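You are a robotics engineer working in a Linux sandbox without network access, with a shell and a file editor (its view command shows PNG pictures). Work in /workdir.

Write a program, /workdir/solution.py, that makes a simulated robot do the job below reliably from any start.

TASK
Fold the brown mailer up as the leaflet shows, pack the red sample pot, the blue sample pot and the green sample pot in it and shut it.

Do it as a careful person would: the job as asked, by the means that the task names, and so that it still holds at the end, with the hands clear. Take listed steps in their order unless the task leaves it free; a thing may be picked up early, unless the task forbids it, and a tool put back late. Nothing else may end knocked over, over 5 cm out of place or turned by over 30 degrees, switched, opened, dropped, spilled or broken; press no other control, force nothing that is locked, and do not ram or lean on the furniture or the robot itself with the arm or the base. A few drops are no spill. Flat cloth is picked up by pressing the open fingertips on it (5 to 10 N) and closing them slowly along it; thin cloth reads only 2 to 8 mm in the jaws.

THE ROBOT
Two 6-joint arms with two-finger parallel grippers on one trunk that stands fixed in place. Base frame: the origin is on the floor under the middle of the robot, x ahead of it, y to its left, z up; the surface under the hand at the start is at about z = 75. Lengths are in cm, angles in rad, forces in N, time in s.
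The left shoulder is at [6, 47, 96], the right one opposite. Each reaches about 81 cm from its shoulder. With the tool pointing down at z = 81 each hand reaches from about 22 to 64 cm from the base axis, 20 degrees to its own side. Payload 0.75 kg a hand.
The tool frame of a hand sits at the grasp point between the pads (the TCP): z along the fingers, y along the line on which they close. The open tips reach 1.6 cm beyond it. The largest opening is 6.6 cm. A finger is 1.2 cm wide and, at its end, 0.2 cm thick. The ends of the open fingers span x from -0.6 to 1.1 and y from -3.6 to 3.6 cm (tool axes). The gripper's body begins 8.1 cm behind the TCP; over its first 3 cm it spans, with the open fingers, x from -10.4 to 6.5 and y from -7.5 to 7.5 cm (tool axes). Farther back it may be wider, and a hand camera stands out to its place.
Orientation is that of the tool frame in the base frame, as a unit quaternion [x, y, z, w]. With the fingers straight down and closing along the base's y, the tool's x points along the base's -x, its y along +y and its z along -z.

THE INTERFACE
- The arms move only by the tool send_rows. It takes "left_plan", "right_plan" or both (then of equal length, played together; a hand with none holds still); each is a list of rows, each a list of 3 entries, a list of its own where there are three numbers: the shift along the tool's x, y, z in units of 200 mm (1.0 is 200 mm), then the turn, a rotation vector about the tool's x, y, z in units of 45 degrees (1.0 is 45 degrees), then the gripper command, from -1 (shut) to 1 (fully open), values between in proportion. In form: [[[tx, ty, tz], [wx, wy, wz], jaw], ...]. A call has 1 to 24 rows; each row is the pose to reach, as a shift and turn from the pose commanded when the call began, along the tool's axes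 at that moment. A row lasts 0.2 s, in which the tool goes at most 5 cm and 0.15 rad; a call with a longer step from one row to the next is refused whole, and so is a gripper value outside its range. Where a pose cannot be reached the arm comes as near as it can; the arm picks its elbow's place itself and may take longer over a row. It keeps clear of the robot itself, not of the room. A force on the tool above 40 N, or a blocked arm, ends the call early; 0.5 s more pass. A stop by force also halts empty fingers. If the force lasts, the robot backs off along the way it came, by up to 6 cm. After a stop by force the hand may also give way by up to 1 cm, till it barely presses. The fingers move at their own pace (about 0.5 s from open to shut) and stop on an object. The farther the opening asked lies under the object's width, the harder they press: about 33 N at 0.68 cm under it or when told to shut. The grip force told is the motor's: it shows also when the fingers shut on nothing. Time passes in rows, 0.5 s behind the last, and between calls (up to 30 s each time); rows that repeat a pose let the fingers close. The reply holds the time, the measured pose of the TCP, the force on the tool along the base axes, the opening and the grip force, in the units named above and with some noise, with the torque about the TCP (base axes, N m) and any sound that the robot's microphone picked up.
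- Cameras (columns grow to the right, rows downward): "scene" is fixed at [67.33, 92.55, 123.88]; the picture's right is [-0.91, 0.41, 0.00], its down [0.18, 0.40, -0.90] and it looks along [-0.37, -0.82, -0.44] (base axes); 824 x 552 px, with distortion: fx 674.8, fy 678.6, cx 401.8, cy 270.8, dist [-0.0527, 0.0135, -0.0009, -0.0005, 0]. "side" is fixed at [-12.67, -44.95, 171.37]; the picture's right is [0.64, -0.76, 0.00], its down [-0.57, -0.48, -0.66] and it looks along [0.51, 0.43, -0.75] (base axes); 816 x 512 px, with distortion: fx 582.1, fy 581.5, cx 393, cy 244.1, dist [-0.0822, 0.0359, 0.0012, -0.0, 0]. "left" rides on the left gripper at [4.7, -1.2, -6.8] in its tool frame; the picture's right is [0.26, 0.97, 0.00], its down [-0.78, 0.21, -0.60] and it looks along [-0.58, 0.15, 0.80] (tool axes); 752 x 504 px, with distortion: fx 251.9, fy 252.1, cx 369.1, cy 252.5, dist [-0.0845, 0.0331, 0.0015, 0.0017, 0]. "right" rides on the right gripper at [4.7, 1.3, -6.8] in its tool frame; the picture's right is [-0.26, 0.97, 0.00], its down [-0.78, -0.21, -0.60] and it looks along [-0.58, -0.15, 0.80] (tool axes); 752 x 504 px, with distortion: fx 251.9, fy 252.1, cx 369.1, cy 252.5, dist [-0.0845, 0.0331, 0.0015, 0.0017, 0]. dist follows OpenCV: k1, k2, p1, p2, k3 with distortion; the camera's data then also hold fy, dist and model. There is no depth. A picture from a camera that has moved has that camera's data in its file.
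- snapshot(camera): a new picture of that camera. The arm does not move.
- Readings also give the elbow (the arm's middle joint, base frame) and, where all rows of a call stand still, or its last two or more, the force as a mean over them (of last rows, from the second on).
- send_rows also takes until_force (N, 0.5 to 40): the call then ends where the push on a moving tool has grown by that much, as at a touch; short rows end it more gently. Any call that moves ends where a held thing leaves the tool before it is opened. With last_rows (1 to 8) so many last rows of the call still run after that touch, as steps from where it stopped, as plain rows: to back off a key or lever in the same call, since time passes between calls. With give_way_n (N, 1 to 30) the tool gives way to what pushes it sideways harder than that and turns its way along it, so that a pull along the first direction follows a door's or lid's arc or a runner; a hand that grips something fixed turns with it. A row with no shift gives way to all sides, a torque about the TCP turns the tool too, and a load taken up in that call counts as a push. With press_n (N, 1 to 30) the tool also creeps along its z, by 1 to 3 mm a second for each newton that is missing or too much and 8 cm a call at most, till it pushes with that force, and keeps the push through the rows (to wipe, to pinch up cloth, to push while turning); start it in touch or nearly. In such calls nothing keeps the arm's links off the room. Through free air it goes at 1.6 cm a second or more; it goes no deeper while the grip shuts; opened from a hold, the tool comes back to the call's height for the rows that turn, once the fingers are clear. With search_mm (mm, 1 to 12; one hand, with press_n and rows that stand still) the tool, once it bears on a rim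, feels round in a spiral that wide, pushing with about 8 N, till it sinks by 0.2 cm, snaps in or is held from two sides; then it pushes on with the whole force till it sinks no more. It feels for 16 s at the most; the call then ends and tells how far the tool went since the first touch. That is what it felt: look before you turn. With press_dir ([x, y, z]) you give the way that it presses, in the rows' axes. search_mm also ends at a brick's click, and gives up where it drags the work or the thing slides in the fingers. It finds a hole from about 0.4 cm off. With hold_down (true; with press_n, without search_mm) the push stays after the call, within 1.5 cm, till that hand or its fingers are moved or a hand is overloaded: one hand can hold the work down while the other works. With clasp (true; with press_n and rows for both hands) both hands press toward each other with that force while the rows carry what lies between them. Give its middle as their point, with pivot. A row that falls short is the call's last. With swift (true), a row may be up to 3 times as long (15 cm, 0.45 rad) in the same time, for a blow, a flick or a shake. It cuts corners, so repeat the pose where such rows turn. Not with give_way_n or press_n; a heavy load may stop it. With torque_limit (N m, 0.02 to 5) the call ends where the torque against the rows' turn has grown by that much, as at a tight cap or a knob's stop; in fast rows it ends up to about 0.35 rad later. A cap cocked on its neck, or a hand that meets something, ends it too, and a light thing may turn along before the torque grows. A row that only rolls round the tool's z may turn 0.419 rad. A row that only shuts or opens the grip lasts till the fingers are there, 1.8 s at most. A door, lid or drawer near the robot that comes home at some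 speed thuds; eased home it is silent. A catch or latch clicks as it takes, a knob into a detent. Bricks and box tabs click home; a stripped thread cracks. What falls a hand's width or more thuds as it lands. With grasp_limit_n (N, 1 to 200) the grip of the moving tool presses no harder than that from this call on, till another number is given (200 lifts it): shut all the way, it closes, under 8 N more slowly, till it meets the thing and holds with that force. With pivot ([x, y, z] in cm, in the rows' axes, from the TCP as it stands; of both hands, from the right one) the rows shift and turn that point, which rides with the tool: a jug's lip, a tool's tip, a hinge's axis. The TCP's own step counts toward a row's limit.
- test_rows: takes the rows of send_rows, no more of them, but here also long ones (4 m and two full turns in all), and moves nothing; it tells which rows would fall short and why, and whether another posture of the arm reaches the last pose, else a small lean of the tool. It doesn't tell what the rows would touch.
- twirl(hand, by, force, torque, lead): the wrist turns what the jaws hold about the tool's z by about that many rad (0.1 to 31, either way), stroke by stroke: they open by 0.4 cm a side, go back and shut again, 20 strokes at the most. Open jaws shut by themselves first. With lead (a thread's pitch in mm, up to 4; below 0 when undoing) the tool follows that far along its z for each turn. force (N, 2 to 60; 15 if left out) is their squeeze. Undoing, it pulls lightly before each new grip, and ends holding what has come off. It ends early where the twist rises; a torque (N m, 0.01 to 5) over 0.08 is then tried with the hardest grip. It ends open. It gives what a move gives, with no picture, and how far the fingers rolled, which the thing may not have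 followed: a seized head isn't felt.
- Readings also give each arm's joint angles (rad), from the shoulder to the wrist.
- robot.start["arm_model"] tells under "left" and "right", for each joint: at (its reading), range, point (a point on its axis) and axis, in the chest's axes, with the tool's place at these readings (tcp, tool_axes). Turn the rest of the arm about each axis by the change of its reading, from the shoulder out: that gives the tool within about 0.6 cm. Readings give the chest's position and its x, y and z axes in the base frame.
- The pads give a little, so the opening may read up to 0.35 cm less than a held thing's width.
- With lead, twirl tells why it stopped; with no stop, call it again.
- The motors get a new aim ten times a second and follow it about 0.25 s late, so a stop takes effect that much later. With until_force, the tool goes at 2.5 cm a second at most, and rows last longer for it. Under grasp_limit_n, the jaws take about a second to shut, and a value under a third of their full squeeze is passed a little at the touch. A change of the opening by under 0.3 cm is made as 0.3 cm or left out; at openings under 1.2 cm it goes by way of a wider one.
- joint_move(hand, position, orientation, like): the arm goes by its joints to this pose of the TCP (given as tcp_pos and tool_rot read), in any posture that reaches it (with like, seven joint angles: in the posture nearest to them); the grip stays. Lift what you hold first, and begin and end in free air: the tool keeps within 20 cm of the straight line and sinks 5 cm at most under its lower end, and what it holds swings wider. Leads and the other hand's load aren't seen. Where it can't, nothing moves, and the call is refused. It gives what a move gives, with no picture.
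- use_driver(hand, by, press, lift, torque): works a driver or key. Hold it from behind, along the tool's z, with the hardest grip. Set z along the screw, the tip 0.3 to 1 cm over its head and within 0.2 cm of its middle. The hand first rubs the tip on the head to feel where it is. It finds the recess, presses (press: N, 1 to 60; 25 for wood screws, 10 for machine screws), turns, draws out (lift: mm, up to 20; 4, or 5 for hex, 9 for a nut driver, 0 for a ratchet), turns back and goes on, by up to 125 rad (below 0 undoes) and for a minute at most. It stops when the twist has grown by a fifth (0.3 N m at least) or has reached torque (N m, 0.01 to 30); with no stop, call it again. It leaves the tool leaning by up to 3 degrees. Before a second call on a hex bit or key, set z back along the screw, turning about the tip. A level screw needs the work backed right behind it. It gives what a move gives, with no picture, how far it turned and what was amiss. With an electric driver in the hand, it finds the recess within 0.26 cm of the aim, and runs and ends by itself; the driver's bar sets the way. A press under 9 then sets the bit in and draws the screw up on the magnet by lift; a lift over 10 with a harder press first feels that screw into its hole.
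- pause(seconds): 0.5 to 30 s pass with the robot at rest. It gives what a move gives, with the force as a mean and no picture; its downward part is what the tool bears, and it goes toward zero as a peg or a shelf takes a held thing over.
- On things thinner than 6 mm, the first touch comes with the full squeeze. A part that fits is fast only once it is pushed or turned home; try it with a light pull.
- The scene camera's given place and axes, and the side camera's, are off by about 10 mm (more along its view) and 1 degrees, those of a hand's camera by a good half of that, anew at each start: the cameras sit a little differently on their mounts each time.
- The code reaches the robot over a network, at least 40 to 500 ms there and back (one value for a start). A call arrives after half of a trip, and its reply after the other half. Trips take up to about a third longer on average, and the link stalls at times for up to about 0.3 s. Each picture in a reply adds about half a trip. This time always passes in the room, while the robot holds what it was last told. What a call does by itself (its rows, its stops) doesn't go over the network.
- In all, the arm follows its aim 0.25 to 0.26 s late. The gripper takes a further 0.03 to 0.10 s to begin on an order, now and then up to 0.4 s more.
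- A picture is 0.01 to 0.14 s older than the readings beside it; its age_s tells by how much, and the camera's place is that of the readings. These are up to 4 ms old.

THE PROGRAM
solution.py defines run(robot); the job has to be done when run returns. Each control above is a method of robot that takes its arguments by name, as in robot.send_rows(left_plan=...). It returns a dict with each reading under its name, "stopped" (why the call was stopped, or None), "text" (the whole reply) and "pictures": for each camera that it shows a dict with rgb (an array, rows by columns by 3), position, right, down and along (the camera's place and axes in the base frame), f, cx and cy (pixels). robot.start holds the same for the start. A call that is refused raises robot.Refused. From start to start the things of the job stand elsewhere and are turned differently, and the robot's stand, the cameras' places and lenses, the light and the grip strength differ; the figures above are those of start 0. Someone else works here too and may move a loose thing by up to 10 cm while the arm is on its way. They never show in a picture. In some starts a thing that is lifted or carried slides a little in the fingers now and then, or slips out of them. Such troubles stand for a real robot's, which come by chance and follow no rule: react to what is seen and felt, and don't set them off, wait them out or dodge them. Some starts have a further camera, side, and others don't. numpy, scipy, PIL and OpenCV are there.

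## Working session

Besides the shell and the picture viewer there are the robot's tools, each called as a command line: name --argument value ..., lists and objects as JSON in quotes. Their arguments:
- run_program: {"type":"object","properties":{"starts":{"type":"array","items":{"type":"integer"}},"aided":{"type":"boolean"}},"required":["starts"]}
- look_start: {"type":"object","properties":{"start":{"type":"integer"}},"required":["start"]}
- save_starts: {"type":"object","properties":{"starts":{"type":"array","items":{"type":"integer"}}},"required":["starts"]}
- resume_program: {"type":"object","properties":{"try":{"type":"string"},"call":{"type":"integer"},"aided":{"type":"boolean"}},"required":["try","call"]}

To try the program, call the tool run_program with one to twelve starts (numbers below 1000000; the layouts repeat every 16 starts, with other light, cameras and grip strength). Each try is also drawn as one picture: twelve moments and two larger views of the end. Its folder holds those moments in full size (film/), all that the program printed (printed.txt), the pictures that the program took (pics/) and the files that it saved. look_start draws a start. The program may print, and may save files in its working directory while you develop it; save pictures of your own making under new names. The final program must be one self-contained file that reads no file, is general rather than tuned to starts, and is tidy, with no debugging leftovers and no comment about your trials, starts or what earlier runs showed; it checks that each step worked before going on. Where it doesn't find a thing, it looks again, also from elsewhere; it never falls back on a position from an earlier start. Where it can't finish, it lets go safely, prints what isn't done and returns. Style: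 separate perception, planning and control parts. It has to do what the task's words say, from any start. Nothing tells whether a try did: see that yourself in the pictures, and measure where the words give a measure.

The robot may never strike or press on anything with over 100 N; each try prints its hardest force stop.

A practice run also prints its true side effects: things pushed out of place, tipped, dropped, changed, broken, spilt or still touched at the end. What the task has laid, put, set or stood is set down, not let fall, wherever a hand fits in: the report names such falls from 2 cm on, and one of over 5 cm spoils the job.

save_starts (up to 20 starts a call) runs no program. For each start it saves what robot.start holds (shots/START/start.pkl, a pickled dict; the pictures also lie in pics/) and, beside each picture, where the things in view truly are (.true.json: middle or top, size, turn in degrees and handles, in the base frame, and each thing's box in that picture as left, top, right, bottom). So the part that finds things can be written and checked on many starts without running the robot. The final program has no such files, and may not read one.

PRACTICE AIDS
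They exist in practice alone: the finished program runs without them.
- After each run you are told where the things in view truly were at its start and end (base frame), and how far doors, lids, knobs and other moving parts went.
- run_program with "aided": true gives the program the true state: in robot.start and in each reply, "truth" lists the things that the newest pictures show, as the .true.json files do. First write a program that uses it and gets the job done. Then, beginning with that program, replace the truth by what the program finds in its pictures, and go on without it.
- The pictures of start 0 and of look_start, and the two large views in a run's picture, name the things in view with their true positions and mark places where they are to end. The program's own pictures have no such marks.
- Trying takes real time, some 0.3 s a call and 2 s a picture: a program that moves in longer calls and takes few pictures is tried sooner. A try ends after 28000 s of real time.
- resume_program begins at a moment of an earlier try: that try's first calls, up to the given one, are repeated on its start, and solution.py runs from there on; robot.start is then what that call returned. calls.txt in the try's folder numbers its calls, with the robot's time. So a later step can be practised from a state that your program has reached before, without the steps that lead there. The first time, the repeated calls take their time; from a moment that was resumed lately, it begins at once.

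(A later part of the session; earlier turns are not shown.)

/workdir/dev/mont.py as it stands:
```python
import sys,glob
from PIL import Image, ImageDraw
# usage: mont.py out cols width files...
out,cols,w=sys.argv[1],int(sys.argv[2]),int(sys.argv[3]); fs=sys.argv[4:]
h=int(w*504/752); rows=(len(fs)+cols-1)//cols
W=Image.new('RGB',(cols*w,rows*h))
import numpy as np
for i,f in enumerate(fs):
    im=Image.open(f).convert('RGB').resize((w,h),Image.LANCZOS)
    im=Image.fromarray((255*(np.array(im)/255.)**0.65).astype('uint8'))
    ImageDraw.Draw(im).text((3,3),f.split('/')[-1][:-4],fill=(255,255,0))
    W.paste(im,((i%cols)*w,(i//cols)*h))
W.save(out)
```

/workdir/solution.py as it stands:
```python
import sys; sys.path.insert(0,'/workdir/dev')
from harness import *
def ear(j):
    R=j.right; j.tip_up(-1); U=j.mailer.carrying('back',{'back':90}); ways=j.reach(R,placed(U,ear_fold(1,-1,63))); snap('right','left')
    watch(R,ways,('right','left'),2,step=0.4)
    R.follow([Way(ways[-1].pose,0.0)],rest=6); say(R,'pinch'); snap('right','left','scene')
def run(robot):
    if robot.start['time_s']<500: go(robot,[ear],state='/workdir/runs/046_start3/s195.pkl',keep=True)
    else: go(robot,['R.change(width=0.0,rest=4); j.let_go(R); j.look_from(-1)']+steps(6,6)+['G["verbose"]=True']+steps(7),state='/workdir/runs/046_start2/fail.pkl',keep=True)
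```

```bash
cd /workdir; ls -ld --time-style=full-iso runs/047* runs/048* runs/047*/log.txt runs/048*/log.txt runs/047*/solution.py runs/048*/solution.py; cut -c1-330 runs/047*/log.txt runs/048*/log.txt; python3 dev/mont.py tmp/m.png 4 400 $(ls runs/047*/o*.jpg | sed -n '2p;4p;6p;8p;10p;12p;14p;16p;18p;5p;9p;13p')
```

```text
drwxr-xr-x 4 agent agent 4096 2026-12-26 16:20:45.197799340 +0000 runs/047_start3
-rw-r--r-- 1 agent agent 1678 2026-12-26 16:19:53.595480737 +0000 runs/047_start3/log.txt
-rw-r--r-- 1 agent agent  647 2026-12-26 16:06:14.924163468 +0000 runs/047_start3/solution.py
drwxr-xr-x 4 agent agent 4096 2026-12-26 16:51:18.717876674 +0000 runs/048_start2
-rw-r--r-- 1 agent agent 1127 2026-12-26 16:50:05.339010306 +0000 runs/048_start2/log.txt
-rw-r--r-- 1 agent agent  647 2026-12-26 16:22:04.991953509 +0000 runs/048_start2/solution.py
  place [35.  14.4  0. ]
  [201] grip l tip [-6.   0.8  3.5] err [ 0.1 -0.   0. ] felt [ 0. -0. -2.] w 0.19
  [207] look#1 m=0.99 e=213 [34.6 14.3 -1.1] tilt [ -1.3 -12.7] front=91 back=73 lbe=8 lfe=7 lt=10 li=3 rbe=-4 rfe=-17 | TRUE [34.8, 14.2] -1.0 tilt13 front=89 back=72 lbe=6 lfe=6 lo=2 lt=5 li=5 rbe=-17 rfe=-17
   TRUE [34.8, 14.2] 0.0 tilt12 front=89 back=77 lbe=6 lfe=6 lo=2 lt=5 li=5 rbe=-9 rfe=-17
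  [216] w0 r tip [  8.1 -12.    1.8] err [ 0.1 -0.2  0.3] felt [ 0.  0. -0.] w 1.34
   TRUE [34.8, 14.2] -1.0 tilt12 front=90 back=81 lbe=6 lfe=6 lo=2 lt=5 li=5 rbe=2 rfe=-17
  [219] w2 r tip [  6.2 -11.6   2.4] err [ 0.6 -0.4  0.2] felt [-1. -1.  1.] w 1.63
   TRUE [34.8, 14.2] -1.0 tilt12 front=91 back=84 lbe=6 lfe=6 lo=2 lt=5 li=5 rbe=23 rfe=-17
  [222] w4 r tip [  5.5 -10.6   3.2] err [ 0.6 -0.5 -0.5] felt [-0.  1. -1.] w 3.1
   TRUE [34.6, 14.3] -1.0 tilt13 front=95 back=97 lbe=6 lfe=5 lo=2 lt=5 li=5 rbe=45 rfe=-17 ro=-4
  [225] w6 r tip [ 6.  -9.6  3.7] err [-0.2  0.  -0.8] felt [-1.  2. -1.] w 3.86
   TRUE [34.5, 14.7] 1.0 tilt13 front=99 back=102 lbe=6 lfe=5 lt=5 li=5 rbe=47 rfe=-17 ro=-10
  [228] w8 r tip [ 6.8 -8.5  3.6] err [-1.3  0.6 -0.6] felt [-1.  4. -2.] w 4.08
   TRUE [34.5, 15.4] 6.0 tilt12 front=100 back=99 lbe=6 lfe=5 lt=5 li=5 rbe=55 rfe=-17 ro=-11
  [231] w10 r tip [ 7.  -7.2  3.4] err [-1.3  0.7 -0.5] felt [-2.  3. -1.] w 2.52
   TRUE [34.3, 15.9] 11.0 tilt11 front=102 back=98 lbe=6 lfe=5 lt=5 li=5 rbe=57 rfe=-17 ro=-9
  [234] pinch r tip [ 6.  -6.7  3.3] err [-0.2  0.1 -0.4] felt [ 0.  1. -0.] w 0.0
   TRUE [34.5, 14.8] 1.0 tilt11 front=95 back=100 lbe=6 lfe=5 lt=5 li=5 rbe=28 rfe=-17 ro=-3
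== ear done: call 238 t=453 cpu=4
  [365] look#1 m=1.00 e=251 [37.7 14.1 -6.2] tilt [-1.4  0.5] front=92 back=86 lid=-4 tuck=3 lbe=5 lfe=6 lw=-3 rbe=91 rfe=90 rw=4 ro=51 rt=76 ri=22 | TRUE [37.3, 14.0] -6.0 tilt0 front=90 back=82 lbe=6 lfe=4 rbe=88 rfe=90 ro=52 rt=38 ri=62
== R.change(width=0.0,rest=4); j.let_go(R); j.look_from(-1) done: call 366 t=689 cpu=1
  place [36.  12.5  8. ]
  [378] grip l tip [-5.9  3.   3.4] err [0.  0.  0.1] felt [0. 0. 5.] w 0.18
  [385] look#2 m=1.00 e=213 [36.1 12.6  9. ] tilt [-0.5  0.4] front=92 back=84 lid=-4 tuck=3 lbe=5 lfe=6 lw=-3 rbe=91 rfe=90 rw=4 ro=51 rt=76 ri=22 | TRUE [35.5, 12.4] 9.0 tilt0 front=90 back=81 lbe=6 lfe=4 rbe=88 rfe=89 ro=52 rt=38 ri=62
  [401] look#3 m=1.00 e=231 [36.2 12.4 10. ] tilt [-1.2  0.4] front=92 back=92 lid=-4 tuck=3 lbe=5 lfe=6 lw=-3 rbe=91 rfe=90 rw=4 ro=50 rt=75 ri=22 | TRUE [35.9, 12.4] 10.0 tilt0 front=90 back=89 lbe=6 lfe=4 rbe=87 rfe=87 ro=52 rt=38 ri=62
FAILED <function steps.<locals>.stage.<locals>.f at 0x7f446809b240> Trouble('the right wall did not lock') ['lock_side:1936']
   TRUE [35.9, 12.4] 10.0 tilt0 front=90 back=89 lbe=6 lfe=4 rbe=87 rfe=87 ro=52 rt=38 ri=62
```

View /workdir/tmp/m.png

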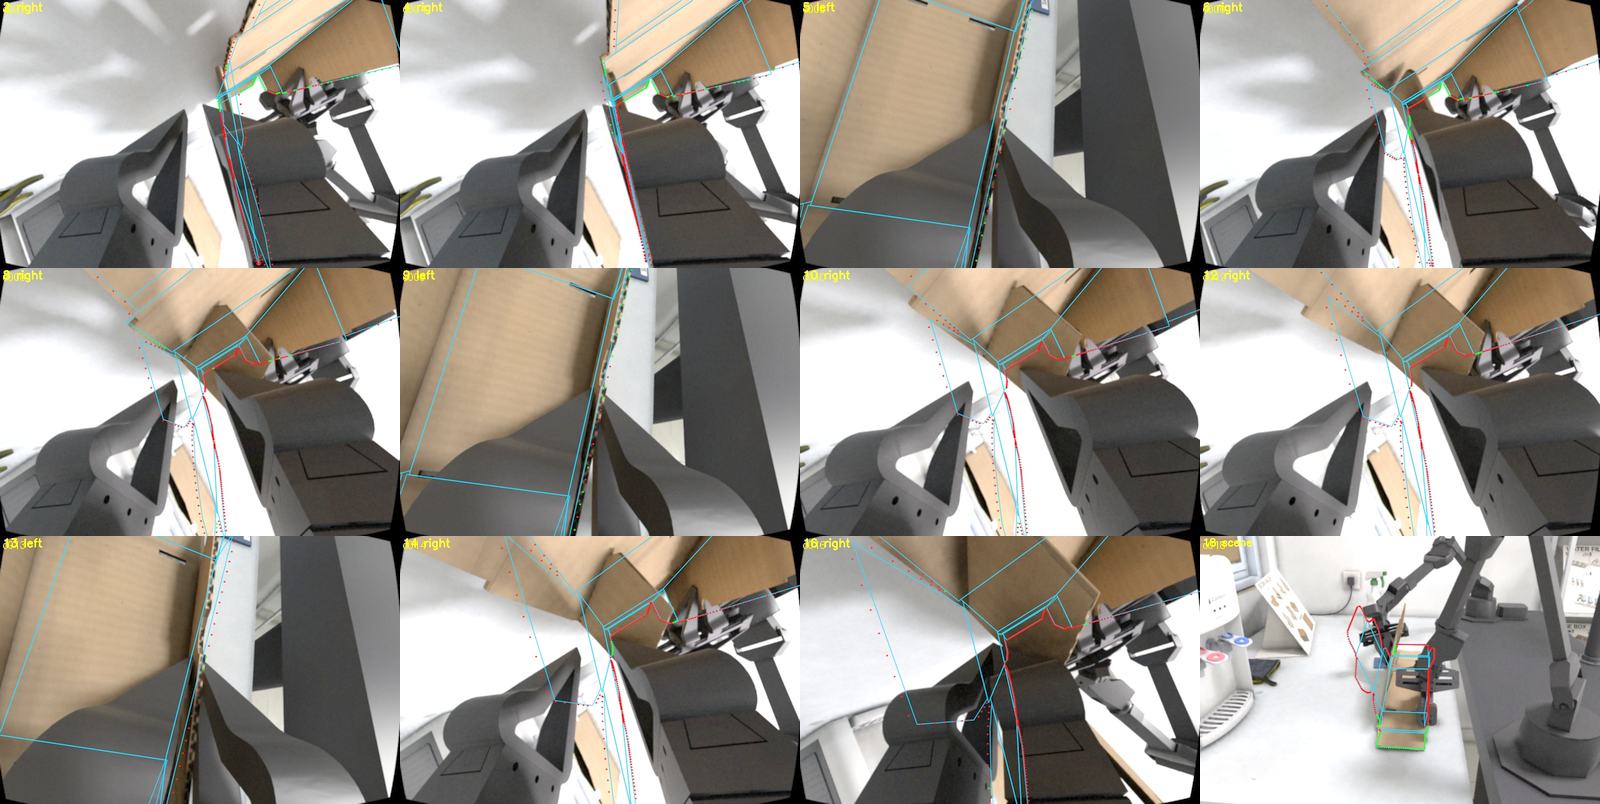

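```bash
cd /workdir && ls runs/048_start2/pics runs/046_start2/pics | tr '\n' ' ' | cut -c1-900; python3 - <<'E'
import cv2,numpy as np,glob
f=sorted(glob.glob('runs/046_start2/pics/*left.png')); g=sorted(glob.glob('runs/048_start2/pics/*right.png'))
a=cv2.imread(f[9]); b=cv2.imread(g[-1]); c=cv2.imread(f[10]); d=cv2.imread(g[-2])
cv2.imwrite('tmp/m.png',np.vstack([np.hstack([a,c]),np.hstack([b,d])]))
E
```

```text
runs/046_start2/pics: 000_left.json 000_left.png 000_right.json 000_right.png 000_scene.json 000_scene.png 000_side.json 000_side.png 001_scene.json 001_scene.png 002_left.json 002_left.png 004_right.json 004_right.png 009_right.json 009_right.png 013_right.json 013_right.png 019_right.json 019_right.png 023_right.json 023_right.png 028_right.json 028_right.png 034_left.json 034_left.png 039_left.json 039_left.png 047_left.json 047_left.png 052_left.json 052_left.png 057_left.json 057_left.png 063_right.json 063_right.png 081_left.json 081_left.png 091_left.json 091_left.png 110_left.json 110_left.png 128_left.json 128_left.png 162_left.json 162_left.png 181_left.json 181_left.png 192_left.json 192_left.png 195_right.json 195_right.png 211_left.json 211_left.png 220_left.json 220_left.png 236_left.json 236_left.png 266_left.json 266_left.png 283_right.json 283_right.png 332_right.json 33
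```

View /workdir/tmp/m.png

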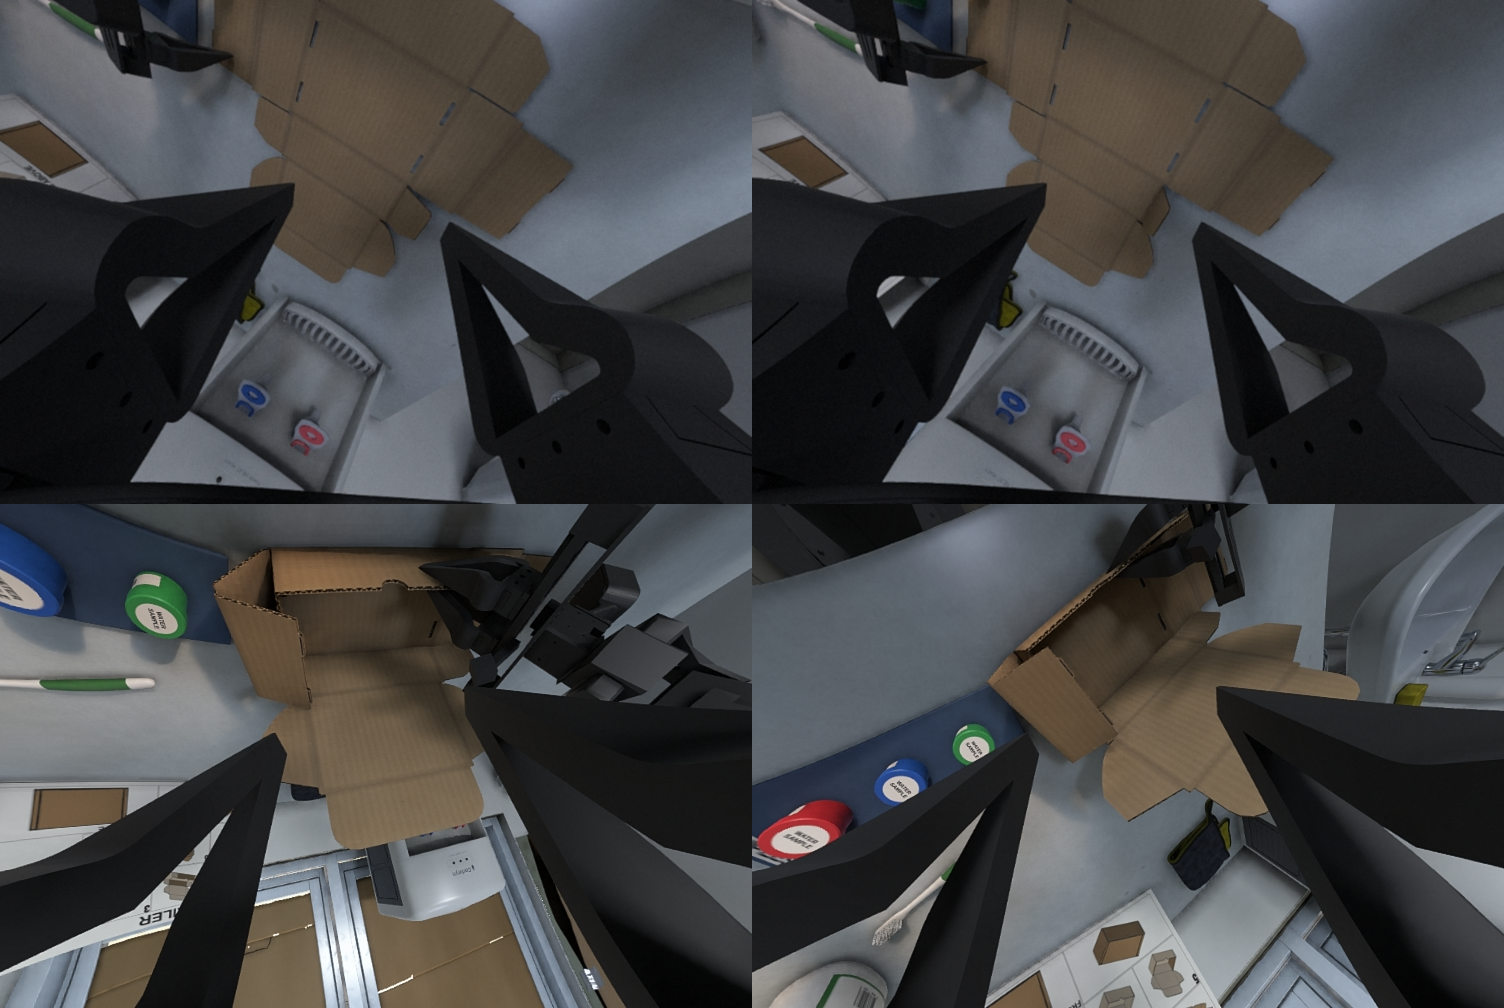

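```bash
cd /workdir; grep -h -o "TRUE.*rbe=[5-9][0-9].*\|TRUE.*rbe=1[0-9][0-9].*" runs/0[234]*/log.txt | sort | uniq | head -20
```

```text
TRUE [34.3, 15.9] 11.0 tilt11 front=102 back=98 lbe=6 lfe=5 lt=5 li=5 rbe=57 rfe=-17 ro=-9
TRUE [34.5, 15.4] 6.0 tilt12 front=100 back=99 lbe=6 lfe=5 lt=5 li=5 rbe=55 rfe=-17 ro=-11
TRUE [35.2, 14.9] 3.0 tilt10 front=88 back=70 lbe=6 lfe=5 lo=3 lt=6 li=5 rbe=130 rfe=-17 ro=-2
TRUE [35.4, 24.0] -9.0 tilt10 front=88 back=83 lbe=5 lfe=6 lo=3 lt=4 li=4 rbe=97 rfe=94
TRUE [35.4, 24.1] -8.0 tilt11 front=88 back=83 lbe=5 lfe=6 lo=3 lt=4 li=4 rbe=97 rfe=94
TRUE [35.4, 24.1] -8.0 tilt11 front=88 back=83 lbe=5 lfe=6 lo=3 lt=5 li=4 rbe=97 rfe=-14
TRUE [35.5, 12.4] 9.0 tilt0 front=90 back=81 lbe=6 lfe=4 rbe=88 rfe=89 ro=52 rt=38 ri=62
TRUE [35.6, 14.8] -6.0 tilt2 front=92 back=80 lbe=6 lfe=4 li=4 rbe=91 rfe=90 ro=13 rt=8 ri=6
TRUE [35.7, 24.0] -9.0 tilt12 front=79 back=82 lbe=5 lfe=6 lo=3 lt=4 li=4 rbe=97 rfe=94
TRUE [35.8, 24.1] -8.0 tilt11 front=78 back=82 lbe=5 lfe=6 lo=3 lt=4 li=3 rbe=97 rfe=94 ro=53 rt=26 ri=2
TRUE [35.8, 24.1] -8.0 tilt11 front=78 back=82 lbe=5 lfe=6 lo=3 lt=4 li=4 rbe=97 rfe=94 ro=53 rt=26 ri=2
TRUE [35.9, 12.4] 10.0 tilt0 front=90 back=89 lbe=6 lfe=4 rbe=87 rfe=87 ro=52 rt=38 ri=62
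TRUE [36.0, 23.6] -10.0 tilt13 front=81 back=82 lbe=5 lfe=6 lo=3 lt=4 li=4 rbe=97 rfe=94
TRUE [36.4, 14.4] -7.0 tilt1 front=90 back=80 lbe=6 lfe=4 rbe=91 rfe=90 ro=51 rt=26 ri=2
TRUE [36.6, 14.4] -7.0 tilt13 front=89 back=80 lbe=6 lfe=4 lo=2 lt=6 rbe=91 rfe=90 rt=3
TRUE [36.6, 14.9] -7.0 tilt17 front=89 back=80 lbe=6 lfe=4 lo=2 lt=8 rbe=91 rfe=90 rt=3
TRUE [36.8, 14.4] -7.0 tilt12 front=89 back=80 lbe=6 lfe=4 lo=2 lt=5 rbe=92 rfe=90 ro=52 rt=26 ri=2
TRUE [36.9, 15.6] -6.0 tilt6 front=84 back=80 lbe=6 lfe=4 li=4 rbe=91 rfe=90 ro=11 rt=8 ri=6
TRUE [37.1, 13.9] -6.0 tilt0 front=90 back=80 lbe=6 lfe=4 rbe=91 rfe=90 ro=50 rt=26
TRUE [37.3, 14.0] -6.0 tilt0 front=89 back=82 lbe=6 lfe=4 rbe=90 rfe=90 ro=90 rt=69 ri=108
```

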